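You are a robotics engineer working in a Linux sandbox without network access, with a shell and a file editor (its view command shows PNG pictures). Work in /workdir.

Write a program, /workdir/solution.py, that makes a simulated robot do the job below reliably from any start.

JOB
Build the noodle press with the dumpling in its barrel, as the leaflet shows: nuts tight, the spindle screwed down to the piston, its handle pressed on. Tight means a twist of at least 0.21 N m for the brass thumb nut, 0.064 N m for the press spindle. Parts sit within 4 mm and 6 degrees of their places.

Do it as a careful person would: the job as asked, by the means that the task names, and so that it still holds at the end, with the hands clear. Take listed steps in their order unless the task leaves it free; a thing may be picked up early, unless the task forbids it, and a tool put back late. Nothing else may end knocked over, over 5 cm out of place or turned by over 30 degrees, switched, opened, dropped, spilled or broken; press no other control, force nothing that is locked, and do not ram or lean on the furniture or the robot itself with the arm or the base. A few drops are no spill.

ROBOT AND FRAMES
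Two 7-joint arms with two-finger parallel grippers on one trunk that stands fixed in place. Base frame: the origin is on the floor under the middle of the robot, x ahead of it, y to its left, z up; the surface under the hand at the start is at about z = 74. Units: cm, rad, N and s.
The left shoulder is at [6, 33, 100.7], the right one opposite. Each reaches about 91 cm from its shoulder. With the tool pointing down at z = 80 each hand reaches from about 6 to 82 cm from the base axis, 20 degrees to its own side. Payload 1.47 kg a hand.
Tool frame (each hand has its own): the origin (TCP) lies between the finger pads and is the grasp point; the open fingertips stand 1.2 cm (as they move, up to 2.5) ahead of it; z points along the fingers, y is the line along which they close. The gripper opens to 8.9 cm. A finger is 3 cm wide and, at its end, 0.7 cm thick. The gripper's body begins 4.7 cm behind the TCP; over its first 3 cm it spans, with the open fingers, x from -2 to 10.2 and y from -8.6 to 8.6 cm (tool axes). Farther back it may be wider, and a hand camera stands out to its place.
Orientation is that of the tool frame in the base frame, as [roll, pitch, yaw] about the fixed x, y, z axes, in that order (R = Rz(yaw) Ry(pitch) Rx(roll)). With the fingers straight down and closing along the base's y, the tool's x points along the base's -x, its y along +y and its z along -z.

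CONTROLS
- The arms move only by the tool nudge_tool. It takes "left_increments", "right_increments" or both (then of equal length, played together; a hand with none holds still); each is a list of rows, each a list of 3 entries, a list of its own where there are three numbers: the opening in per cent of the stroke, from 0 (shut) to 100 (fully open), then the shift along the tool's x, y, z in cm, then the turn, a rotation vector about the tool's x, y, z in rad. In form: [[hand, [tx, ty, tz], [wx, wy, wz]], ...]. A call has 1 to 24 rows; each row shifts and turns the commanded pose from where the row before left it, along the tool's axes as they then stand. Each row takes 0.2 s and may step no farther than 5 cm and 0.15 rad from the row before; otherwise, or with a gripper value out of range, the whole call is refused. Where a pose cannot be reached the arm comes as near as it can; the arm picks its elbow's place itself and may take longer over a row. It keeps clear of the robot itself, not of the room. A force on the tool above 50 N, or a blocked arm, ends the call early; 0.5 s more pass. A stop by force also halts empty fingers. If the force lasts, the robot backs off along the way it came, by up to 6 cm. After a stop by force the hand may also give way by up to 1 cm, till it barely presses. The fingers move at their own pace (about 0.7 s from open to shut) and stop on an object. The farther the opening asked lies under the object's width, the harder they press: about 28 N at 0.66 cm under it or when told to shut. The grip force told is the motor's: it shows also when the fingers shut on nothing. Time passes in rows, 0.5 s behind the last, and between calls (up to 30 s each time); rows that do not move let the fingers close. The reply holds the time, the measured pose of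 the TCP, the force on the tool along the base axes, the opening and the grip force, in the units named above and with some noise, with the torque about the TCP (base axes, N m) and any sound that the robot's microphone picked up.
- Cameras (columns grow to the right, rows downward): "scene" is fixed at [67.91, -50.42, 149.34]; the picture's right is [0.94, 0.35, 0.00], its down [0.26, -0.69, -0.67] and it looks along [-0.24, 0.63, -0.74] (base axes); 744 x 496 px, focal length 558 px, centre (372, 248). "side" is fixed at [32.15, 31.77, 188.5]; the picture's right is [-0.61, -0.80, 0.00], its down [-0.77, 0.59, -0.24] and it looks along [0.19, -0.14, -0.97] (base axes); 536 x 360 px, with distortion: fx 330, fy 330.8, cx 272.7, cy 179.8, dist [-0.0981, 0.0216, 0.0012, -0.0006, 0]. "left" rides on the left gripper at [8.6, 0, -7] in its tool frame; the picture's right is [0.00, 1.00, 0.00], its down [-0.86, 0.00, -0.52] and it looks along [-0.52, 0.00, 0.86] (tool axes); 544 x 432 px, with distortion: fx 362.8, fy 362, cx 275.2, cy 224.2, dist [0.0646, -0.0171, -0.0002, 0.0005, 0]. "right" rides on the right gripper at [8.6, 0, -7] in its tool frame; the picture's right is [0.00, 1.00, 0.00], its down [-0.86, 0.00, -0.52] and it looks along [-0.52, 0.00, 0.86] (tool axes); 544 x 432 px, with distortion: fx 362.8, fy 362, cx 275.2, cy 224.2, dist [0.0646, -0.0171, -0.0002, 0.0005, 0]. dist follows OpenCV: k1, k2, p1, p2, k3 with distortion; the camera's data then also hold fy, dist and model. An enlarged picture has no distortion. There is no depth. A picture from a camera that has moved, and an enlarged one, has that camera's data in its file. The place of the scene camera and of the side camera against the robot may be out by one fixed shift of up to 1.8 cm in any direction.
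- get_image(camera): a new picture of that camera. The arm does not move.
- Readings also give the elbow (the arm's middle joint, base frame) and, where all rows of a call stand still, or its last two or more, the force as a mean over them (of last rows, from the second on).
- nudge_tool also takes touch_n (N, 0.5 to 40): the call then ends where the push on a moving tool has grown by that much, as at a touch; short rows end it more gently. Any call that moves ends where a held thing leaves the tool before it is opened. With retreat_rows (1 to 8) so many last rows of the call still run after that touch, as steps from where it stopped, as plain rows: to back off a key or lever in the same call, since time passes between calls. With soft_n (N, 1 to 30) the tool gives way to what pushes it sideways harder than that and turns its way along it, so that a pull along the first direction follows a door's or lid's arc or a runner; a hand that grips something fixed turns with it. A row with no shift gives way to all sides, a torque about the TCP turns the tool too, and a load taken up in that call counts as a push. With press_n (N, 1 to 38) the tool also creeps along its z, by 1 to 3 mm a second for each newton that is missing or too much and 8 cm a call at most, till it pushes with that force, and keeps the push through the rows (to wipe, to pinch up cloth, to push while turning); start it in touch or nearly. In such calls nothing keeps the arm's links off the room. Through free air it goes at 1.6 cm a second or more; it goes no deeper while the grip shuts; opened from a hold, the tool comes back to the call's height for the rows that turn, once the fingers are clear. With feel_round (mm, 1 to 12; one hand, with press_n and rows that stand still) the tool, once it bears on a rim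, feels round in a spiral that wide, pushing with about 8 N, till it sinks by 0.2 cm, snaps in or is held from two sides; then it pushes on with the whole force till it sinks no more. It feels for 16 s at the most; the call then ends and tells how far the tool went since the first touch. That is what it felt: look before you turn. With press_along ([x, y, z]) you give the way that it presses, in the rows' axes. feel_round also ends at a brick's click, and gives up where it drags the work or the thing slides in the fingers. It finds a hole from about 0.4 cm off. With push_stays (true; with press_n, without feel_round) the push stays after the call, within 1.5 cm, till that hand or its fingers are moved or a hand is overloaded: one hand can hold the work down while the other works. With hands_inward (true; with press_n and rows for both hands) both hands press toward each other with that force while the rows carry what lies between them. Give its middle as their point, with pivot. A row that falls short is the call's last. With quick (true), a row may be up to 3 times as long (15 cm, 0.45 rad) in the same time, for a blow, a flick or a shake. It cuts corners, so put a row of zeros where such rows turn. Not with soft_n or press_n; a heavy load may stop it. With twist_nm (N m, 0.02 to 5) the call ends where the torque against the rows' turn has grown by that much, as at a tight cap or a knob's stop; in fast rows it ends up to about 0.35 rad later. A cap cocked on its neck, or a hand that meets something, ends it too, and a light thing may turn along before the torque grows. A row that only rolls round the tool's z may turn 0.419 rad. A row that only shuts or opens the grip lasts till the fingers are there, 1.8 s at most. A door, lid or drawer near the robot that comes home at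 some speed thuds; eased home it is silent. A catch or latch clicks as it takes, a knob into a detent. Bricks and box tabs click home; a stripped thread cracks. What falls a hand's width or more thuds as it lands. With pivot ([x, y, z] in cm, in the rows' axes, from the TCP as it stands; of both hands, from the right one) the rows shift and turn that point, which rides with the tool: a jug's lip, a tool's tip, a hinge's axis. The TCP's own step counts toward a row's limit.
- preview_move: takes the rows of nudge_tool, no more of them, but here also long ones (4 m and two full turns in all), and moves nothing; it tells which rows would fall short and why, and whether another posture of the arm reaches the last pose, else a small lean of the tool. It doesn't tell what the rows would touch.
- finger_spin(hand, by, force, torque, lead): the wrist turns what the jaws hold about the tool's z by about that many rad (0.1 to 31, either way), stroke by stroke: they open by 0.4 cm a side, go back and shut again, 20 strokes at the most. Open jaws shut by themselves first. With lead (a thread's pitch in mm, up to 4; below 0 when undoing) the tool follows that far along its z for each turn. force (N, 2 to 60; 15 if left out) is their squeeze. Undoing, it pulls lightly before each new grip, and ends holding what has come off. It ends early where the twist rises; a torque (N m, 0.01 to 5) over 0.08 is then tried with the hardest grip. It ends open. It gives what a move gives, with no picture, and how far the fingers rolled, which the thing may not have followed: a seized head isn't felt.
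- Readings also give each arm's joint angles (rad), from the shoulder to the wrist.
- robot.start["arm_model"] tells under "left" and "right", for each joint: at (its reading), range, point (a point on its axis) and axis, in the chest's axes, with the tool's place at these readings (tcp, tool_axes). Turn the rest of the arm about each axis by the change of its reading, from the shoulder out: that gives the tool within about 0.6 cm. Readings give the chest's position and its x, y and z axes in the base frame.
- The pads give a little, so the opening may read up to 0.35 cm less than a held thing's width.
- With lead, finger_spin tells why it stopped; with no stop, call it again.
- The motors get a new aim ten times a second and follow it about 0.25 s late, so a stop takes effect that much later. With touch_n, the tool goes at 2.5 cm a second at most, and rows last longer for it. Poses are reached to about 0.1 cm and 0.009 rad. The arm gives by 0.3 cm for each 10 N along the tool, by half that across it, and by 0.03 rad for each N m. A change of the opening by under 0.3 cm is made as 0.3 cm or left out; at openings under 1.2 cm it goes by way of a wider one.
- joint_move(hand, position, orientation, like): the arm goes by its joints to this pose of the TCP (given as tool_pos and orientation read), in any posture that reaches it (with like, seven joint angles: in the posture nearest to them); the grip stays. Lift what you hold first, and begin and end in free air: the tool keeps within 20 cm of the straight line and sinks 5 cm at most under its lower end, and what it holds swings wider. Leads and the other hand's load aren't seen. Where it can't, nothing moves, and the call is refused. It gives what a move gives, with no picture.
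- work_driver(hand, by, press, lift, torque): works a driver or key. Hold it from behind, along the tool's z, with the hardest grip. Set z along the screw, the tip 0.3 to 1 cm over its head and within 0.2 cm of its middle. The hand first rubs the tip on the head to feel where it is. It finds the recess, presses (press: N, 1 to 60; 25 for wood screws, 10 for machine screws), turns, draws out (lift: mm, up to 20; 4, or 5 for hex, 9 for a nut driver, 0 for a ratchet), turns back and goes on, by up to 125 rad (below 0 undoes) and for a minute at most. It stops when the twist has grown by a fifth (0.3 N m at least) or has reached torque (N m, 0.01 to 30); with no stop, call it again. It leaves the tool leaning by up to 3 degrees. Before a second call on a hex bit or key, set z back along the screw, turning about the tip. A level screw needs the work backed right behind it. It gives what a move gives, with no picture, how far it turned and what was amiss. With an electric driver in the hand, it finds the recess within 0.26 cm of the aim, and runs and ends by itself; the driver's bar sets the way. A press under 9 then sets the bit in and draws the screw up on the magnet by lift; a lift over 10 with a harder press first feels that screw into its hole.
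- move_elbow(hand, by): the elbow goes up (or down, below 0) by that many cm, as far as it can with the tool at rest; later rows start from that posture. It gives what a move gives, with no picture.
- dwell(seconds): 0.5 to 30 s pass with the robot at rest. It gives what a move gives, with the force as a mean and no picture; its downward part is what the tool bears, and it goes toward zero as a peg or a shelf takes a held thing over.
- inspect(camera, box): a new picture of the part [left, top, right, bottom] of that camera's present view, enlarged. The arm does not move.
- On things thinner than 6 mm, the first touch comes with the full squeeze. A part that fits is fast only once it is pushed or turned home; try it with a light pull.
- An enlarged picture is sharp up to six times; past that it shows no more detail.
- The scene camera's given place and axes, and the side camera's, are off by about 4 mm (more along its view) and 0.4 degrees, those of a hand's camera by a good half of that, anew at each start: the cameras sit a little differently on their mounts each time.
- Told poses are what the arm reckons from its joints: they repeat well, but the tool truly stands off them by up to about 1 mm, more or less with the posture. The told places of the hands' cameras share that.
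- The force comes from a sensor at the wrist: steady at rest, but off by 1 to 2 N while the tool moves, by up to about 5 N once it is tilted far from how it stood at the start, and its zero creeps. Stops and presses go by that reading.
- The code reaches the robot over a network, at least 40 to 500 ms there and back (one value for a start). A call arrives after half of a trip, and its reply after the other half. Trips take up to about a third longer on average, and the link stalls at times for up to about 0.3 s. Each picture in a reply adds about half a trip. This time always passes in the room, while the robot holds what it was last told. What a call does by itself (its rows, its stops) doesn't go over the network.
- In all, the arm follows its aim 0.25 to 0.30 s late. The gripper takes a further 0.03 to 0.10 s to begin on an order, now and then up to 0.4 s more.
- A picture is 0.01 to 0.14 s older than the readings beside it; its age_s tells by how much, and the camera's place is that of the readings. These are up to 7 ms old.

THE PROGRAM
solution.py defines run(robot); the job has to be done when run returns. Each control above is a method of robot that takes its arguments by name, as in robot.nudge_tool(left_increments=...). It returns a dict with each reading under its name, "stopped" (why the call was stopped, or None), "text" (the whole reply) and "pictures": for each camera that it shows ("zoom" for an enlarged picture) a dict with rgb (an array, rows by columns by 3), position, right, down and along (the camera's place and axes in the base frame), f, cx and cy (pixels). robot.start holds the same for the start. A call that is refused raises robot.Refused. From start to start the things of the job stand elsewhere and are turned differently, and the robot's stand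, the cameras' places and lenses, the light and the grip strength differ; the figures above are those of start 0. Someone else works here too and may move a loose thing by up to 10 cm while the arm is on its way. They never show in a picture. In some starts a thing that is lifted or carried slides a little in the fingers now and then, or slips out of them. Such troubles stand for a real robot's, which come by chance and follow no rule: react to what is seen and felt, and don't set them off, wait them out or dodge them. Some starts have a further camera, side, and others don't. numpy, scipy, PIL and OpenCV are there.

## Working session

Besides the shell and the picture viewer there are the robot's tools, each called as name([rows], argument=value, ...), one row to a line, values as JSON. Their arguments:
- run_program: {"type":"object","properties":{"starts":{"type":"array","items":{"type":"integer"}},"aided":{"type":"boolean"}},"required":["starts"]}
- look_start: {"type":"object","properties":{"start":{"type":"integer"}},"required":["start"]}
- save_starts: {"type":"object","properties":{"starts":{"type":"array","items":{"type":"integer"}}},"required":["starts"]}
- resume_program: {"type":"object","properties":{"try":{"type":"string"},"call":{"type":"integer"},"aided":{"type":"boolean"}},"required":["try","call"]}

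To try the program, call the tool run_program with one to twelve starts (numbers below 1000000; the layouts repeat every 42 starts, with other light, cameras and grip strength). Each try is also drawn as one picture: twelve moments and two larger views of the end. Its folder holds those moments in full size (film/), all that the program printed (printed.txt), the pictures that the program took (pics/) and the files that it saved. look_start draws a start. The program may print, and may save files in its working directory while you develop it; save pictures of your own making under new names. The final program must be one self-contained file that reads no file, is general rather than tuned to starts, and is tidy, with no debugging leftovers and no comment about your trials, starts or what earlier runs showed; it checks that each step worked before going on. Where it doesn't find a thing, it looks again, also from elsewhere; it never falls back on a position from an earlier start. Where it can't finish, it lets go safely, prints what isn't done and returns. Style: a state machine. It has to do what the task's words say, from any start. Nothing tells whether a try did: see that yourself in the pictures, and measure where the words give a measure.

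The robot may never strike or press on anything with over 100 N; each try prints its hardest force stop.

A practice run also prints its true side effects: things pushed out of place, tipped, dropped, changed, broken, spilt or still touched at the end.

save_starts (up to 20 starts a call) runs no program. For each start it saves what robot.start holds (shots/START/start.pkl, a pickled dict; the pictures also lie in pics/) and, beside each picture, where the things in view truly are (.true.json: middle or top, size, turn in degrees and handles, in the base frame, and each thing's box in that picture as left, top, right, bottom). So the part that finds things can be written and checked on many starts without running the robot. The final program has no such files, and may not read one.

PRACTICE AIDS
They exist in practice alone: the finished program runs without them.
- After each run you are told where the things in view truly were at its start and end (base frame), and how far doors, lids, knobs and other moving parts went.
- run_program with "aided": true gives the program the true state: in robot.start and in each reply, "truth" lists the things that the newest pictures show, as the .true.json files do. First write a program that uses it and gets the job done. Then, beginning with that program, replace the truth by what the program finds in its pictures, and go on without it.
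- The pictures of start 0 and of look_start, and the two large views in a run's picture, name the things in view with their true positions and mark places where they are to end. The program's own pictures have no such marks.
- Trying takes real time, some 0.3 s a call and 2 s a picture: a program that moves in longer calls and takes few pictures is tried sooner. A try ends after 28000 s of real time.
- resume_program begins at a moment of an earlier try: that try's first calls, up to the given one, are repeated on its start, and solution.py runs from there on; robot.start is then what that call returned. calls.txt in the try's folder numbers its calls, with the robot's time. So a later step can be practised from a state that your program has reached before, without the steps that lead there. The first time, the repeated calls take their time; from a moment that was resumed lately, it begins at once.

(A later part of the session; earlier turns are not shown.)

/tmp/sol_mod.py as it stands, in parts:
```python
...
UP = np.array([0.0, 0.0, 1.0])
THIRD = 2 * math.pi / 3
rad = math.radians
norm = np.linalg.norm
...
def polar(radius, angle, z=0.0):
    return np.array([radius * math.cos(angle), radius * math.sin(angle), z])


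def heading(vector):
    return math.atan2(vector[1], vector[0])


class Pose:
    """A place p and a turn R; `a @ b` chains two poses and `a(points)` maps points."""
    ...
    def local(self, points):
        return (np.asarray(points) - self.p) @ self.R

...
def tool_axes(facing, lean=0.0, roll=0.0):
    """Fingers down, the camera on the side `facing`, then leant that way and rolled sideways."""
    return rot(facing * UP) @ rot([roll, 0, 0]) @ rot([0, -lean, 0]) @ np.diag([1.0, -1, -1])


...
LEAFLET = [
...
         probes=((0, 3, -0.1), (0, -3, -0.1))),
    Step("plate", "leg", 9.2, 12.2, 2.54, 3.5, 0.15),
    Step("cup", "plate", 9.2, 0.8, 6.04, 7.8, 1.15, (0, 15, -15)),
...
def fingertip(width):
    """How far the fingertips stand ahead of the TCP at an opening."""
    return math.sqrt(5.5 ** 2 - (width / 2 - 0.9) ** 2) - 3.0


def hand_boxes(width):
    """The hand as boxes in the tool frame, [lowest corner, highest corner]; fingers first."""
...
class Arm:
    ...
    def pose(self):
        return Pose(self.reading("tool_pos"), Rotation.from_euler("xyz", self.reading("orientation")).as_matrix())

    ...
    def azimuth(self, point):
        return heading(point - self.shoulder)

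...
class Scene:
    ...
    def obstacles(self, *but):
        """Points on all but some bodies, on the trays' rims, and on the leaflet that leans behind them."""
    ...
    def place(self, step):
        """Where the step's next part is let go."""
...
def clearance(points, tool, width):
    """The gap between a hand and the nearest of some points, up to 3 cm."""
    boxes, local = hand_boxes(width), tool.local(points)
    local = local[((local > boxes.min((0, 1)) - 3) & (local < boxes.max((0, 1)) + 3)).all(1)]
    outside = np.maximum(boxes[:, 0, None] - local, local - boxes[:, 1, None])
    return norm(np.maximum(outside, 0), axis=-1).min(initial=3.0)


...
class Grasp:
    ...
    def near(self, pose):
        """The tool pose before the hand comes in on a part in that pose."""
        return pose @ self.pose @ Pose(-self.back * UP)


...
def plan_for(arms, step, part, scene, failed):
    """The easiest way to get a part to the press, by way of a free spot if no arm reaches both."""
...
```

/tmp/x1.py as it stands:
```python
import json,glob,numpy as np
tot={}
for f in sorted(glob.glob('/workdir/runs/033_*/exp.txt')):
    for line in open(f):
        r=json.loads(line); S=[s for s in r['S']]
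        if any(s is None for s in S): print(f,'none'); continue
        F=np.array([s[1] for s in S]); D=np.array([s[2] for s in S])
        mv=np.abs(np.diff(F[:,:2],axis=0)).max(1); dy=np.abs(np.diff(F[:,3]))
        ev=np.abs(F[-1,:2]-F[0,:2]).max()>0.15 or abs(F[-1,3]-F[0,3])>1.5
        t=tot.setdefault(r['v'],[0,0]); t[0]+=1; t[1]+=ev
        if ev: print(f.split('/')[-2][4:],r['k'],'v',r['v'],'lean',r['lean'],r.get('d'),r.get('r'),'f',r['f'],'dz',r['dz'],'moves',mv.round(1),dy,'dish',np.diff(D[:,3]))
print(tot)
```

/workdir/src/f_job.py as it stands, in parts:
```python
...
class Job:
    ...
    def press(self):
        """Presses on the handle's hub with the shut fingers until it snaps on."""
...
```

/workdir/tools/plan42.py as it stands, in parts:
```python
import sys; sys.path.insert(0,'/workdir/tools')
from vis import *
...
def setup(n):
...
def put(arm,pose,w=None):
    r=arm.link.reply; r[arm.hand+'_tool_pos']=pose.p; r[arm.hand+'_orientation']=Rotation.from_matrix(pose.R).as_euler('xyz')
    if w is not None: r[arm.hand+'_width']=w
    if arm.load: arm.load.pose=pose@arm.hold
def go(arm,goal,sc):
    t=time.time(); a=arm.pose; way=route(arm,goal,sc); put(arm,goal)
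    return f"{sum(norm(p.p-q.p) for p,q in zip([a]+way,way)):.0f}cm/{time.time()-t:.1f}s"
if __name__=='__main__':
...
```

```bash
cd /workdir; python3 /tmp/x1.py 2>&1 | tail -3 | cut -c1-600; sed -n 1,60p dev/x1.py | grep -n "v ==\|v in" | cut -c1-200
cat > dev/steady.py <<'EOF'
def hand_points(tool, width):
    """Points all through a hand."""
    cube = np.array(list(itertools.product(*[np.linspace(0, 1, 4)] * 3)))
    return tool(np.concatenate([low + cube * (high - low) for low, high in hand_boxes(width)]))


def plan_steadying(arm, scene, busy):
    foot, points, best = scene.press[0], scene.obstacles(*scene.press[:2]), (-math.inf, None)
    spots = [foot.pose(polar(7.7, k * THIRD + rad(angle), 1.4)) for k in range(3) for angle in (35, 60, 85)]
    options = [(spot, tool_axes(arm.azimuth(spot) + rad(turn), rad(lean)))
               for spot, turn, lean in itertools.product(spots, (0, 25, -25, 50, -50), (20, 35, 50))]
    tools = [Pose(spot - R @ [-1.5, 0, fingertip(0)], R) for spot, R in options]
    dish = scene.press[1].skin
    for tool, slack in zip(tools, np.minimum(arm.slack(tools), arm.slack([tool + 5 * UP for tool in tools]))):
        if slack > 0 and clearance(dish, tool, 0) > 0.6:
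            gap = min(clearance(points, tool + rise * UP, 0) for rise in (0, 5))
            apart = norm(hand_points(tool, 0)[::3, None] - busy[::3], axis=-1).min()
            worth = min(apart, 12) + 2 * gap + 3 * min(slack, 0.5)
            if gap > 1.5 and apart > 4 and worth > best[0]:
                best = (worth, tool, gap, apart, slack)
    return best
EOF
cat > /tmp/sd.py <<'EOF'
import sys; sys.path.insert(0,'/workdir/tools')
from plan42 import *
exec(open('/workdir/dev/steady.py').read())
for n in range(42):
    link,arms,sc=setup(n); out=f'{n} {sc.press[0].pose.p[:2].round()}'
    for a in arms: put(a,a.parking)
    for step in LEAFLET[:2]:
      for k in range(step.count):
        part=min([b for b in sc.loose if b.kind==step.kind],key=lambda b:norm(b.pose.p-sc.press[0].pose.p))
        pl=plan_for(arms,step,part,sc,[]); place=sc.place(step); part.pose=place; a=pl.arm; o=arms[a is arms[0]]
        if step.kind=='leg':
            busy=np.r_[hand_points(place@pl.put.pose,3),hand_points(pl.put.near(place),3)]
            t=time.time(); b=plan_steadying(o,sc,busy)
            if b[1] is None: out+=f' | {a.hand[0]} NONE'
            else: out+=f' | {a.hand[0]}{pl.put.lean} at {math.degrees(heading(sc.press[0].pose.local(b[1].p))):.0f} lean {math.degrees(math.acos(-b[1].R[2,2])):.0f} turn {math.degrees(o.turn(b[1])):.0f} gap {b[2]:.1f} apart {b[3]:.0f}'
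        sc.loose.remove(part); sc.press.append(part)
    print(out,f'{time.time()-t:.1f}s')
EOF
python3 /tmp/sd.py
```

```text
start9 28 v 0 lean 0 [0.08, -0.03, 0.0] [0.4, 0.2, -0.7] f [-4.2, 0.2, 12.5] dz 0.04 moves [0.5 0.  0.  0. ] [4. 0. 0. 0.] dish [-2.  0.  0.  0.]
start9 32 v 0 lean 0 [-0.02, -0.02, 0.0] [0.2, -0.3, 0.6] f [-3.5, 0.8, 12.0] dz -0.02 moves [0.4 0.  0. ] [3. 0. 0.] dish [0. 0. 0.]
{0: [121, np.int64(11)], 1: [121, np.int64(2)], 2: [111, np.int64(10)], 3: [110, np.int64(3)]}
30:            arm.creep(-1.2 * UP, 4 if v == 1 else 14, 0.1)
31:            if v == 2: arm.follow([arm.pose + 0.2 * UP])
34:        if v == 3:
0 [61. 25.] | l15 at 158 lean 50 turn -51 gap 3.0 apart 10 | l15 at -86 lean 35 turn -25 gap 3.0 apart 8 | r NONE 0.3s
1 [56. 10.] | r15 at 179 lean 35 turn -50 gap 3.0 apart 7 | r15 at -86 lean 35 turn 50 gap 3.0 apart 7 | r NONE 0.3s
2 [61. 15.] | l30 at 157 lean 50 turn -51 gap 3.0 apart 8 | r30 at -91 lean 50 turn 51 gap 2.5 apart 7 | r15 at 41 lean 50 turn -51 gap 1.6 apart 11 0.3s
3 [61. 25.] | l15 at 158 lean 50 turn -51 gap 3.0 apart 10 | l15 at -86 lean 35 turn -25 gap 3.0 apart 8 | r NONE 0.3s
4 [51. 25.] | l0 at -157 lean 50 turn -51 gap 3.0 apart 11 | l0 at -86 lean 35 turn -25 gap 3.0 apart 6 | l15 at -179 lean 50 turn -51 gap 3.0 apart 5 0.3s
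5 [58. 26.] | l0 at -180 lean 50 turn -51 gap 3.0 apart 12 | l15 at -40 lean 50 turn 50 gap 1.6 apart 11 | r NONE 0.2s
6 [54. 10.] | r15 at 179 lean 35 turn -50 gap 3.0 apart 7 | r15 at -86 lean 35 turn 50 gap 3.0 apart 7 | r NONE 0.3s
7 [51. 20.] | l0 at -180 lean 50 turn -51 gap 3.0 apart 12 | l15 at -81 lean 20 turn -25 gap 3.0 apart 7 | r NONE 0.2s
8 [56. 15.] | l15 at 180 lean 50 turn -51 gap 3.0 apart 10 | r15 at -86 lean 35 turn 50 gap 3.0 apart 7 | r NONE 0.3s
9 [46. 20.] | l0 at 158 lean 50 turn -51 gap 3.0 apart 10 | l0 at -86 lean 35 turn -25 gap 3.0 apart 6 | r NONE 0.2s
10 [50. 25.] | l0 at -157 lean 50 turn -51 gap 3.0 apart 11 | l0 at -86 lean 35 turn -25 gap 3.0 apart 6 | r NONE 0.2s
11 [55. 10.] | r15 at 154 lean 35 turn -50 gap 3.0 apart 7 | r15 at -86 lean 35 turn 50 gap 3.0 apart 6 | r NONE 0.3s
12 [51. 15.] | l15 at 158 lean 50 turn -51 gap 3.0 apart 10 | l15 at -86 lean 35 turn -25 gap 3.0 apart 7 | r NONE 0.2s
13 [56. 25.] | l15 at -180 lean 50 turn -51 gap 3.0 apart 10 | l15 at -86 lean 35 turn -25 gap 3.0 apart 8 | r NONE 0.2s
14 [56. 15.] | l15 at 180 lean 50 turn -51 gap 3.0 apart 10 | r15 at -86 lean 35 turn 50 gap 3.0 apart 7 | r NONE 0.3s
15 [61. 15.] | l30 at 157 lean 50 turn -51 gap 3.0 apart 8 | r30 at -91 lean 50 turn 51 gap 2.5 apart 7 | r15 at 41 lean 50 turn -51 gap 1.6 apart 11 0.3s
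16 [59. 20.] | l15 at -180 lean 50 turn -51 gap 3.0 apart 10 | l30 at -149 lean 50 turn 51 gap 2.9 apart 5 | r NONE 0.3s
17 [56. 10.] | r15 at 154 lean 35 turn -50 gap 3.0 apart 8 | r15 at -86 lean 35 turn 50 gap 3.0 apart 6 | r NONE 0.3s
18 [61. 20.] | l15 at 180 lean 50 turn -51 gap 3.0 apart 10 | l NONE | r NONE 0.3s
19 [45. 25.] | l0 at -157 lean 50 turn -51 gap 3.0 apart 11 | l0 at -86 lean 35 turn -25 gap 3.0 apart 6 | r NONE 0.2s
20 [49. 20.] | l0 at 158 lean 50 turn -51 gap 3.0 apart 10 | l15 at -61 lean 35 turn 25 gap 1.8 apart 10 | r NONE 0.2s
21 [51. 15.] | l15 at 158 lean 50 turn -51 gap 3.0 apart 10 | l15 at -86 lean 35 turn -25 gap 3.0 apart 7 | r NONE 0.2s
22 [56. 15.] | l15 at 180 lean 50 turn -51 gap 3.0 apart 10 | r15 at -86 lean 35 turn 50 gap 3.0 apart 7 | r NONE 0.3s
23 [61. 15.] | l15 at 180 lean 50 turn -51 gap 3.0 apart 10 | r30 at -91 lean 50 turn 51 gap 2.5 apart 7 | r15 at 42 lean 50 turn -51 gap 1.6 apart 11 0.3s
24 [60. 20.] | l15 at 180 lean 50 turn -51 gap 3.0 apart 10 | l30 at -61 lean 35 turn 25 gap 1.8 apart 5 | r NONE 0.3s
25 [66. 10.] | r40 at 179 lean 35 turn -50 gap 3.0 apart 6 | r30 at -91 lean 50 turn 51 gap 2.5 apart 8 | r15 at 41 lean 50 turn -51 gap 1.7 apart 11 0.4s
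26 [51. 25.] | l0 at -157 lean 50 turn -51 gap 3.0 apart 11 | l0 at -86 lean 35 turn -25 gap 3.0 apart 6 | l15 at -179 lean 50 turn -51 gap 3.0 apart 5 0.3s
27 [61. 15.] | l30 at 157 lean 50 turn -51 gap 3.0 apart 8 | r30 at -91 lean 50 turn 51 gap 2.5 apart 7 | r15 at 41 lean 50 turn -51 gap 1.6 apart 11 0.3s
28 [46. 15.] | l0 at 158 lean 50 turn -51 gap 3.0 apart 10 | r0 at -86 lean 35 turn 50 gap 3.0 apart 8 | r NONE 0.2s
29 [56. 10.] | r15 at 179 lean 35 turn -50 gap 3.0 apart 7 | r15 at -86 lean 35 turn 50 gap 3.0 apart 7 | r NONE 0.3s
30 [47. 25.] | l0 at -157 lean 50 turn -51 gap 3.0 apart 11 | l0 at -39 lean 50 turn 51 gap 1.6 apart 9 | r NONE 0.2s
31 [51. 10.] | l15 at 157 lean 50 turn -51 gap 3.0 apart 10 | r0 at -86 lean 35 turn 50 gap 3.0 apart 8 | r NONE 0.2s
32 [51. 30.] | l0 at -157 lean 50 turn -51 gap 3.0 apart 11 | l0 at -86 lean 35 turn -25 gap 3.0 apart 6 | l NONE 0.2s
33 [46. 10.] | r0 at 154 lean 35 turn -50 gap 3.0 apart 8 | r0 at -86 lean 35 turn 50 gap 3.0 apart 8 | r NONE 0.2s
34 [66. 10.] | r40 at 179 lean 35 turn -50 gap 3.0 apart 6 | r30 at -91 lean 50 turn 51 gap 2.5 apart 8 | r15 at 41 lean 50 turn -51 gap 1.7 apart 11 0.4s
35 [46. 24.] | l0 at -157 lean 50 turn -51 gap 3.0 apart 11 | l0 at -86 lean 35 turn -25 gap 3.0 apart 6 | r NONE 0.1s
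36 [50. 15.] | l15 at 158 lean 50 turn -51 gap 3.0 apart 10 | l15 at -86 lean 35 turn -25 gap 3.0 apart 8 | r NONE 0.2s
37 [56. 30.] | l0 at -157 lean 50 turn -51 gap 3.0 apart 11 | l15 at -81 lean 20 turn -25 gap 3.0 apart 6 | l NONE 0.2s
38 [61. 25.] | l15 at 158 lean 50 turn -51 gap 3.0 apart 10 | l15 at -86 lean 35 turn -25 gap 3.0 apart 8 | r NONE 0.3s
39 [61. 15.] | l30 at 157 lean 50 turn -51 gap 3.0 apart 8 | r30 at -91 lean 50 turn 51 gap 2.5 apart 7 | r15 at 41 lean 50 turn -51 gap 1.6 apart 11 0.3s
40 [46. 15.] | l0 at 158 lean 50 turn -51 gap 3.0 apart 10 | r0 at -86 lean 35 turn 50 gap 3.0 apart 8 | r NONE 0.2s
41 [56. 25.] | l15 at -180 lean 50 turn -51 gap 3.0 apart 10 | l15 at -86 lean 35 turn -25 gap 3.0 apart 8 | r NONE 0.2s
```

```bash
cd /workdir; sed -i 's/(0, 25, -25, 50, -50), (20, 35, 50))/range(-100, 101, 25), (20, 35, 50))/; s/for angle in (35, 60, 85)/for angle in (40, 60, 80)/' dev/steady.py; python3 /tmp/sd.py | cut -c1-200
```

```text
0 [61. 25.] | l15 at 162 lean 50 turn -51 gap 3.0 apart 10 | l15 at -81 lean 35 turn -25 gap 3.0 apart 7 | r15 at 62 lean 50 turn -101 gap 2.4 apart 12 0.7s
1 [56. 10.] | r15 at -158 lean 50 turn 76 gap 3.0 apart 10 | r15 at -85 lean 50 turn 76 gap 1.9 apart 9 | r0 at 63 lean 50 turn -76 gap 2.5 apart 8 0.7s
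2 [61. 15.] | l30 at 159 lean 50 turn -76 gap 3.0 apart 8 | r30 at -86 lean 50 turn 51 gap 2.5 apart 7 | r15 at 61 lean 50 turn -101 gap 2.4 apart 11 0.7s
3 [61. 25.] | l15 at 162 lean 50 turn -51 gap 3.0 apart 10 | l15 at -81 lean 35 turn -25 gap 3.0 apart 7 | r15 at 62 lean 50 turn -101 gap 2.4 apart 12 0.7s
4 [51. 25.] | l0 at -164 lean 50 turn -76 gap 3.0 apart 12 | l0 at -60 lean 50 turn 76 gap 2.3 apart 10 | l15 at 178 lean 50 turn -76 gap 3.0 apart 5 0.4s
5 [58. 26.] | l0 at -164 lean 50 turn -76 gap 3.0 apart 12 | l15 at -81 lean 35 turn -25 gap 3.0 apart 7 | r15 at 80 lean 50 turn -101 gap 2.5 apart 11 0.6s
6 [54. 10.] | r15 at -157 lean 50 turn 76 gap 3.0 apart 9 | r15 at -66 lean 50 turn 76 gap 2.6 apart 9 | r0 at 63 lean 50 turn -76 gap 2.5 apart 8 0.7s
7 [51. 20.] | l0 at -164 lean 50 turn -76 gap 3.0 apart 12 | l15 at -42 lean 50 turn 76 gap 2.5 apart 11 | r0 at 61 lean 50 turn -101 gap 2.4 apart 8 0.7s
8 [56. 15.] | l15 at 177 lean 50 turn -76 gap 3.0 apart 10 | r15 at -81 lean 35 turn 50 gap 3.0 apart 6 | r0 at 63 lean 50 turn -76 gap 2.7 apart 8 0.7s
9 [46. 20.] | l0 at 160 lean 50 turn -76 gap 3.0 apart 10 | l0 at -60 lean 50 turn 76 gap 2.3 apart 10 | r0 at 61 lean 50 turn -101 gap 2.4 apart 8 0.6s
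10 [50. 25.] | l0 at -164 lean 50 turn -76 gap 3.0 apart 11 | l0 at -42 lean 50 turn 76 gap 2.4 apart 9 | r0 at 62 lean 50 turn -101 gap 2.7 apart 8 0.6s
11 [55. 10.] | r15 at -158 lean 50 turn 76 gap 3.0 apart 9 | r15 at -81 lean 35 turn 75 gap 2.9 apart 7 | r0 at 63 lean 50 turn -76 gap 2.5 apart 8 0.7s
12 [51. 15.] | l15 at 160 lean 50 turn -76 gap 3.0 apart 10 | l15 at -43 lean 50 turn 76 gap 2.3 apart 11 | r0 at 63 lean 50 turn -76 gap 2.9 apart 7 0.7s
13 [56. 25.] | l15 at 178 lean 50 turn -76 gap 3.0 apart 10 | l15 at -81 lean 35 turn -25 gap 3.0 apart 7 | r15 at 62 lean 50 turn -101 gap 2.6 apart 11 0.6s
14 [56. 15.] | l15 at 177 lean 50 turn -76 gap 3.0 apart 10 | r15 at -81 lean 35 turn 50 gap 3.0 apart 6 | r0 at 63 lean 50 turn -76 gap 2.5 apart 8 0.7s
15 [61. 15.] | l30 at 159 lean 50 turn -76 gap 3.0 apart 8 | r30 at -86 lean 50 turn 51 gap 2.5 apart 7 | r15 at 63 lean 50 turn -76 gap 2.6 apart 11 0.8s
16 [59. 20.] | l15 at 178 lean 50 turn -76 gap 3.0 apart 10 | l30 at -154 lean 50 turn 51 gap 3.0 apart 4 | r15 at 62 lean 50 turn -101 gap 2.5 apart 11 0.7s
17 [56. 10.] | r15 at -158 lean 50 turn 76 gap 3.0 apart 10 | r15 at -81 lean 35 turn 50 gap 3.0 apart 6 | r0 at 63 lean 50 turn -76 gap 2.5 apart 8 0.7s
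18 [61. 20.] | l15 at 177 lean 50 turn -76 gap 3.0 apart 10 | l NONE | r15 at 61 lean 50 turn -101 gap 2.4 apart 11 0.7s
19 [45. 25.] | l0 at -164 lean 50 turn -76 gap 3.0 apart 11 | l0 at -60 lean 50 turn 76 gap 1.9 apart 10 | r0 at 62 lean 50 turn -101 gap 2.6 apart 7 0.6s
20 [49. 20.] | l0 at 160 lean 50 turn -76 gap 3.0 apart 10 | l15 at -42 lean 50 turn 76 gap 2.5 apart 11 | r0 at 61 lean 50 turn -101 gap 2.5 apart 8 0.6s
21 [51. 15.] | l15 at 160 lean 50 turn -76 gap 3.0 apart 10 | l15 at -43 lean 50 turn 76 gap 2.3 apart 11 | r0 at 43 lean 50 turn -101 gap 2.4 apart 8 0.7s
22 [56. 15.] | l15 at 177 lean 50 turn -76 gap 3.0 apart 10 | r15 at -81 lean 35 turn 50 gap 3.0 apart 6 | r0 at 63 lean 50 turn -76 gap 2.5 apart 8 0.7s
23 [61. 15.] | l15 at 177 lean 50 turn -76 gap 3.0 apart 10 | r30 at -86 lean 50 turn 51 gap 2.5 apart 7 | r15 at 61 lean 50 turn -101 gap 2.4 apart 11 0.8s
24 [60. 20.] | l15 at 177 lean 50 turn -76 gap 3.0 apart 10 | l30 at -61 lean 35 turn 25 gap 1.8 apart 5 | r15 at 61 lean 50 turn -101 gap 2.6 apart 11 0.7s
25 [66. 10.] | r40 at -175 lean 50 turn 76 gap 3.0 apart 7 | r30 at -86 lean 50 turn 51 gap 2.6 apart 9 | r15 at 63 lean 50 turn -76 gap 2.8 apart 11 0.7s
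26 [51. 25.] | l0 at -164 lean 50 turn -76 gap 3.0 apart 12 | l0 at -60 lean 50 turn 76 gap 2.3 apart 10 | l15 at 178 lean 50 turn -76 gap 3.0 apart 5 0.4s
27 [61. 15.] | l30 at 159 lean 50 turn -76 gap 3.0 apart 8 | r30 at -86 lean 50 turn 51 gap 2.5 apart 7 | r15 at 61 lean 50 turn -101 gap 2.4 apart 11 0.7s
28 [46. 15.] | l0 at 160 lean 50 turn -76 gap 3.0 apart 10 | r0 at -85 lean 50 turn 76 gap 2.0 apart 12 | r0 at 42 lean 50 turn -101 gap 2.4 apart 9 0.6s
29 [56. 10.] | r15 at -158 lean 50 turn 76 gap 3.0 apart 10 | r15 at -85 lean 50 turn 76 gap 1.9 apart 9 | r0 at 63 lean 50 turn -76 gap 2.5 apart 8 0.7s
30 [47. 25.] | l0 at -164 lean 50 turn -76 gap 3.0 apart 11 | l0 at -59 lean 50 turn 76 gap 3.0 apart 10 | r0 at 44 lean 50 turn -101 gap 2.3 apart 9 0.5s
31 [51. 10.] | l15 at 159 lean 50 turn -76 gap 3.0 apart 10 | r0 at -85 lean 50 turn 76 gap 2.0 apart 11 | r0 at 80 lean 50 turn -76 gap 2.3 apart 9 0.6s
32 [51. 30.] | l0 at -164 lean 50 turn -76 gap 3.0 apart 11 | l0 at -81 lean 35 turn -25 gap 3.0 apart 6 | l NONE 0.3s
33 [46. 10.] | r0 at -156 lean 50 turn 101 gap 3.0 apart 10 | r0 at -86 lean 50 turn 76 gap 2.5 apart 11 | r0 at 42 lean 50 turn -101 gap 2.4 apart 8 0.6s
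34 [66. 10.] | r40 at -175 lean 50 turn 76 gap 3.0 apart 7 | r30 at -86 lean 50 turn 51 gap 2.6 apart 9 | r15 at 63 lean 50 turn -76 gap 3.0 apart 11 0.8s
35 [46. 24.] | l0 at -164 lean 50 turn -76 gap 3.0 apart 11 | l0 at -60 lean 50 turn 76 gap 2.3 apart 10 | r0 at 80 lean 50 turn -101 gap 2.4 apart 8 0.6s
36 [50. 15.] | l15 at 160 lean 50 turn -76 gap 3.0 apart 10 | l15 at -42 lean 50 turn 76 gap 2.0 apart 11 | r0 at 61 lean 50 turn -101 gap 2.7 apart 8 0.6s
37 [56. 30.] | l0 at -162 lean 50 turn -51 gap 3.0 apart 11 | l15 at -76 lean 20 turn -25 gap 3.0 apart 6 | l NONE 0.2s
38 [61. 25.] | l15 at 162 lean 50 turn -51 gap 3.0 apart 10 | l15 at -81 lean 35 turn -25 gap 3.0 apart 7 | r15 at 62 lean 50 turn -101 gap 2.4 apart 12 0.7s
39 [61. 15.] | l30 at 159 lean 50 turn -76 gap 3.0 apart 8 | r30 at -86 lean 50 turn 51 gap 2.5 apart 7 | r15 at 61 lean 50 turn -101 gap 2.4 apart 11 0.7s
40 [46. 15.] | l0 at 160 lean 50 turn -76 gap 3.0 apart 10 | r0 at -85 lean 50 turn 76 gap 2.0 apart 12 | r0 at 42 lean 50 turn -101 gap 2.5 apart 8 0.6s
41 [56. 25.] | l15 at 178 lean 50 turn -76 gap 3.0 apart 10 | l15 at -81 lean 35 turn -25 gap 3.0 apart 7 | r15 at 80 lean 50 turn -101 gap 2.5 apart 11 0.6s
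```

```bash
cd /workdir; ls; wc -l src/*.py dev/*.py; cat src/a_geometry.py src/b_parts.py
```

```text
dev
pics
runs
shots
solution.py
src
start0
tools
v
   197 src/a_geometry.py
   125 src/b_parts.py
   410 src/c_vision.py
   166 src/d_arm.py
   235 src/e_plan.py
   534 src/f_job.py
    42 dev/base0.py
    98 dev/base1.py
    21 dev/steady.py
    20 dev/t1.py
    28 dev/t10.py
     7 dev/t11.py
    25 dev/t12.py
    21 dev/t13.py
    19 dev/t14.py
    11 dev/t15.py
    21 dev/t16.py
    43 dev/t2.py
    14 dev/t3.py
    32 dev/t4.py
    17 dev/t5.py
    12 dev/t6.py
    22 dev/t7.py
    12 dev/t8.py
    28 dev/t9.py
    43 dev/x1.py
    50 dev/x2.py
     8 dev/x3.py
     5 dev/x4.py
   100 dev/z_debug.py
  2366 total
"""Builds the noodle press from the parts on the two trays, in the leaflet's order.

Parts are found by fitting their drawn shapes to the edges in the hand cameras' pictures.
Lengths are in cm, angles in rad, forces in N and twists in N m.
"""
import contextlib
import copy
import enum
import functools
import itertools
import math
import re
from dataclasses import dataclass

import cv2
import numpy as np
from scipy.spatial.transform import Rotation

# ---------------------------------------------------------------------------- geometry

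UP = np.array([0.0, 0.0, 1.0])
THIRD = 2 * math.pi / 3
rad = math.radians
norm = np.linalg.norm


def rot(vector):
    return Rotation.from_rotvec(vector).as_matrix()


def rotvec(matrix):
    return Rotation.from_matrix(matrix).as_rotvec()


def wrap(angle, period=2 * math.pi):
    return (angle + period / 2) % period - period / 2


def polar(radius, angle, z=0.0):
    return np.array([radius * math.cos(angle), radius * math.sin(angle), z])


def heading(vector):
    return math.atan2(vector[1], vector[0])


class Pose:
    """A place p and a turn R; `a @ b` chains two poses and `a(points)` maps points."""

    def __init__(self, p=(0, 0, 0), R=None):
        self.p = np.array(p, float)
        self.R = np.eye(3) if R is None else R

    def __matmul__(self, other):
        return Pose(self.p + self.R @ other.p, self.R @ other.R)

    def __call__(self, points):
        return np.asarray(points) @ self.R.T + self.p

    def __add__(self, shift):
        return Pose(self.p + shift, self.R)

    def local(self, points):
        return (np.asarray(points) - self.p) @ self.R

    def inverse(self):
        return Pose(-self.R.T @ self.p, self.R.T)

    @property
    def yaw(self):
        return math.atan2(self.R[1, 0] - self.R[0, 1], self.R[0, 0] + self.R[1, 1])

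    @property
    def tilt(self):
        return math.acos(min(1.0, max(-1.0, self.R[2, 2])))


def upright(p=(0, 0, 0), yaw=0.0):
    return Pose(p, rot(yaw * UP))


def tool_axes(facing, lean=0.0, roll=0.0):
    """Fingers down, the camera on the side `facing`, then leant that way and rolled sideways."""
    return rot(facing * UP) @ rot([roll, 0, 0]) @ rot([0, -lean, 0]) @ np.diag([1.0, -1, -1])


class Prism:
    """A convex polygon, grown by a radius that changes with height: (z, radius) pairs."""

    def __init__(self, profile, corners=((0, 0),), pose=None, hole=False):
        self.z, self.r = np.array(profile, float).T
        self.corners = np.array(corners, float)[:, :2]
        self.pose = pose or Pose()
        self.hole = hole

    def distance(self, points):
        """Roughly the distance of points from the surface, below zero inside."""
        points = self.pose.local(points)
        x, y, z = points[..., 0], points[..., 1], points[..., 2]
        if len(self.corners) == 1:
            across = np.hypot(x - self.corners[0, 0], y - self.corners[0, 1])
        else:
            across, inside = np.inf, len(self.corners) > 2
            for a, b in zip(self.corners, np.roll(self.corners, -1, 0)):
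                (ex, ey), dx, dy = b - a, x - a[0], y - a[1]
                t = np.clip((dx * ex + dy * ey) / (ex * ex + ey * ey), 0, 1)
                across = np.minimum(across, np.hypot(dx - t * ex, dy - t * ey))
                inside = inside & (ex * dy > ey * dx)
            across = np.where(inside, -across, across)
        ends = np.maximum(self.z[0] - z, z - self.z[-1]) - (0.1 if self.hole else 0)
        return np.maximum(across - np.interp(z, self.z, self.r), ends)

    def ring(self, z, radius, spacing):
        """Points round the prism at one height, and the tangents there."""
        def middles(length, least=0):
            count = max(least, round(length / spacing))
            return (np.arange(count) + 0.5) / max(count, 1)

        points, angles = [], []
        after = np.roll(self.corners, -1, 0)
        bend = 2 * math.pi / len(self.corners)
        for a, b in zip(self.corners, after):
            normal = heading(b - a) - math.pi / 2
            run = middles(norm(b - a), 2 if norm(b - a) else 0)
            arc = middles(radius * bend, round(bend * 1.3) if radius else 0)
            points += [a + run[:, None] * (b - a), np.tile(b, (len(arc), 1))]
            angles += [np.full(len(run), normal), normal + bend * arc]
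        angles = np.concatenate(angles)
        cos, sin, zero = np.cos(angles), np.sin(angles), np.zeros(len(angles))
        points = np.c_[np.concatenate(points) + radius * np.c_[cos, sin], zero + z]
        return self.pose(points), np.c_[-sin, cos, zero] @ self.pose.R.T

    def flanks(self, eye, spacing):
        """Points on the outline of a round prism's side as seen from eye, and the tangents."""
        eye = self.pose.local(eye) - [*self.corners[0], 0]
        for z0, z1, r0, r1 in zip(self.z, self.z[1:], self.r, self.r[1:]):
            if len(self.corners) > 1 or self.hole or z1 - z0 < spacing / 2:
                continue
            slope = (r1 - r0) / (z1 - z0)
            cosine = (r0 + slope * (eye[2] - z0)) / (norm(eye[:2]) + 1e-9)
            count = round((z1 - z0) / spacing + 0.5)
            t = ((np.arange(count) + 0.5) / count)[:, None]
            for side in (-1, 1) if abs(cosine) < 1 else ():
                angle = heading(eye) + side * math.acos(cosine)
                a, b = polar(r0, angle, z0), polar(r1, angle, z1)
                points = a + t * (b - a) + [*self.corners[0], 0]
                yield self.pose(points), np.tile(self.pose.R @ (b - a) / norm(b - a), (count, 1))


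class Shape:
    """Prisms less the holes in them.

    It looks the same after a turn by period (0: after any turn). Of a smooth shape only the
    outline shows as an edge.
    """

    def __init__(self, *prisms, period=0.0, smooth=False):
        self.prisms, self.period, self.smooth = prisms, period, smooth
        skin, rings = [], []
        for prism in prisms:
            levels = np.union1d(prism.z[[0, -1]], np.arange(prism.z[0], prism.z[-1], 0.8))
            skin += [prism.ring(z, np.interp(z, prism.z, prism.r), 0.8)[0] for z in levels]
            for z, radius in zip(prism.z, prism.r):
                points, tangents = prism.ring(z, radius, 0.2 + 0.04 * (radius + np.ptp(prism.corners)))
                solids = [other for other in prisms if other is not prism and not (other.hole or prism.hole)]
                free = np.ones(len(points), bool)
                for other in solids:
                    free &= other.distance(points + (0.01 if z < prism.z[-1] else -0.01) * UP) > 0
                rings.append((points[free], tangents[free]))
        self.skin, self.rings = np.concatenate(skin), rings
        self.height = self.skin[:, 2].max()
        self.radius = norm(self.skin[:, :2], axis=1).max()
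        self.middle = self.height / 2 * UP

    def distance(self, points):
        distance = np.inf
        for prism in self.prisms:
            own = prism.distance(points)
            distance = np.maximum(distance, -own) if prism.hole else np.minimum(distance, own)
        return distance

    def hides(self, points, eye, through=False):
        """Which points the shape hides from eye (with through: also which it stands behind)."""
        rays = eye - points
        rays /= norm(rays, axis=1, keepdims=True)
        steps = np.r_[0.06:0.7:0.12, 0.8:4:0.25, 4:max(self.height, self.radius) + 4:0.5]
        steps = np.r_[steps, -steps[:16]] if through else steps
        return self.distance(points[:, None] + steps[:, None] * rays[:, None]).min(1) < -0.012

    def edges(self, eye):
        """Points on the edges that show from eye, and their tangents, in the shape's frame."""
        found = self.rings + [flank for prism in self.prisms for flank in prism.flanks(eye, 0.4)]
        points, tangents = (np.concatenate(each) for each in zip(*found))
        rays = eye - points
        seen = np.abs((rays * tangents).sum(1)) < 0.9 * norm(rays, axis=1) + (np.abs(tangents[:, 2]) > 0.9) * 99
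        seen &= (np.abs(self.distance(points)) < 0.03) & ~self.hides(points, eye, self.smooth)
        return points[seen], tangents[seen]


# ------------------------------------------------------------------------------- parts

TABLE = 74.0        # height of the table's top
TRAY = 74.4         # height of the trays' floors
RIM = 75.4          # height of the trays' rims
LEG_CIRCLE = 7.2    # from the press's axis to its legs
DISH_WALL = 0.64    # how far from its axis the fingers lie on the dish's wall
CORNERS = [polar(LEG_CIRCLE, k * THIRD) for k in range(3)]


def tube(radius, z0, z1, **rest):
    return Prism([(z0, radius), (z1, radius)], **rest)


def square(side):
    return [polar(side / math.sqrt(2), (k + 0.5) * math.pi / 2) for k in range(4)]


SHAPES = {
    "foot": Shape(
        Prism([(0, 9.8), (1.0, 9.8), (1.4, 9.3)]), tube(4.8, 1.4, 1.7), tube(4.42, 1.6, 1.7, hole=True),
        *[tube(1.4, 1.4, 3.2, corners=[c]) for c in CORNERS],
        *[tube(0, 0.5, 3.2, corners=square(1.02), pose=upright(c, heading(c)), hole=True) for c in CORNERS],
        period=THIRD),
    "dish": Shape(Prism([(0, 4.2), (1.7, 5.2)]), Prism([(0.25, 4.0), (1.7, 5.05)], hole=True)),
    "leg": Shape(
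        tube(0, 0, 1.7, corners=square(1.0)), tube(0.83, 1.7, 7.68), Prism([(7.68, 0.39), (19.9, 0.39)])),
    "plate": Shape(
        tube(1.6, 0, 0.8, corners=CORNERS), tube(3.07, 0, 0.8, hole=True),
        *[tube(0.44, 0, 0.8, corners=[c], hole=True) for c in CORNERS], period=THIRD),
    "cup": Shape(tube(3.01, 0, 2.38), tube(3.49, 0.8, 1.0), tube(2.74, 0.42, 2.38, hole=True)),
    "barrel": Shape(tube(2.68, 0, 6.18), tube(2.39, 0, 6.18, hole=True)),
    "dumpling": Shape(
        Prism([(0, 1.3), (0.1, 1.7), (0.4, 2.0), (0.8, 2.1), (2.6, 2.1), (3.0, 2.0), (3.3, 1.7), (3.4, 1.3)]),
        smooth=True),
    "piston": Shape(tube(2.3, 0, 1.2), tube(0.79, 1.2, 5.15)),
    "sleeve": Shape(tube(0.79, 0, 9.48), tube(0.44, 0, 9.48, hole=True)),
    "yoke": Shape(
        *[tube(1.25, 0, 0.8, corners=[(0, 0, 0), c]) for c in CORNERS], tube(1.68, 0, 1.95),
        tube(0.7, 0, 1.95, hole=True), *[tube(0.44, 0, 0.8, corners=[c], hole=True) for c in CORNERS],
        period=THIRD),
    "nut": Shape(tube(0.75, 0, 0.42), tube(1.35, 0.42, 1.38), tube(0.44, 0, 1.38, hole=True)),
    "spindle": Shape(tube(0.65, 0, 6.05), tube(1.46, 6.05, 7.25), tube(0.49, 7.25, 8.5)),
    "handle": Shape(
        tube(1.08, 0, 2.47),
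        *[tube(radius, start, end, pose=Pose(1.75 * UP, rot([side * math.pi / 2, 0, 0])))
          for side in (-1, 1) for radius, start, end in ((0.37, 0.5, 3.1), (0.78, 3.0, 7.5))],
        period=math.pi),
    "holder": Shape(tube(1.3, 0, 2.0)),
}


@dataclass(eq=False)
class Body:
    """A part and where it is believed to be."""
    kind: str
    pose: Pose

    @property
    def shape(self):
        return SHAPES[self.kind]

    @property
    def middle(self):
        return self.pose(self.shape.middle)

    @property
    def top(self):
        return self.pose(self.shape.height * UP)

    @property
    def skin(self):
        return self.pose(self.shape.skin)


@dataclass
class Thread:
    home: float     # height of the part's underside above the table when it is tight
    pitch: float
    tight: float    # the least twist that it has to take


@dataclass
class Step:
    """One picture of the leaflet."""
    kind: str
    guide: str              # the part that it goes on or in
    seat: float             # height of its underside above the table where it is let go
    entry: float            # how far it slides along its guide on the way there
    width: float            # between the pads
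    opening: float          # of the fingers as they come and go
    tips: float             # height of the lowest fingertip above its underside
    leans: tuple = (0,)     # of the hand that holds it, in degrees
    pushes: tuple = (8, 8)  # the forces that seat it, tried in turn; none: it is left to slide in
    squeeze: float = 0.0    # the opening asked as the fingers close
    count: int = 1
    thread: Thread = None
    probes: tuple = ()      # flat spots beside its place, on which its lower end can be felt

    @property
    def back(self):
        """How far along its axis the hand comes in on the part."""
        return SHAPES[self.kind].height - self.tips + 2.5


LEAFLET = [
    Step("dish", "foot", 1.4, 0.6, 0.5, 1.6, 1.06, (1, -1), pushes=(4, 4)),
    Step("leg", "foot", 1.5, 1.7, 0.8, 3.0, 13.7, (0, 15, 30, 40), pushes=(4, 4, 14), count=3,
         probes=((0, 3, -0.1), (0, -3, -0.1))),
    Step("plate", "leg", 9.2, 12.2, 2.54, 3.5, 0.15),
    Step("cup", "plate", 9.2, 0.8, 6.04, 7.8, 1.15, (0, 15, -15)),
    Step("barrel", "cup", 9.6, 2.0, 5.35, 7.3, 3.2, (0, 15, -15, 30)),
    Step("dumpling", "barrel", 14.2, 1.6, 4.2, 5.8, 1.8, (0, 15, -15, 30), pushes=(), squeeze=3.72),
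    Step("piston", "barrel", 13.0, 2.8, 1.6, 3.5, 3.1, (0, 15, -15, 25), pushes=(3, 3)),
    Step("sleeve", "leg", 10.0, 11.4, 1.58, 3.5, 6.0, (0, 15, 30, 40), count=3),
    Step("yoke", "leg", 19.5, 1.9, 3.38, 5.0, 0.95, (0, 8, -8)),
    Step("nut", "leg", 21.04, 0.4, 2.77, 4.4, 0.3, (0, 10, -10, 20), pushes=(4, 4), count=3,
         thread=Thread(20.3, 0.125, 0.21)),
    Step("spindle", "yoke", 20.35, 1.15, 2.89, 4.6, 5.0, (0, 15, 30, 40), pushes=(4, 4),
         thread=Thread(18.2, 0.35, 0.064), probes=[polar(3.2, k * THIRD, -0.05) for k in range(3)]),
    Step("handle", "spindle", 25.5, 1.2, 2.2, 4.0, 0.9, (0, 10, -10, 20, -20), pushes=(19, 19)),
]
STEPS = {step.kind: step for step in LEAFLET}
```

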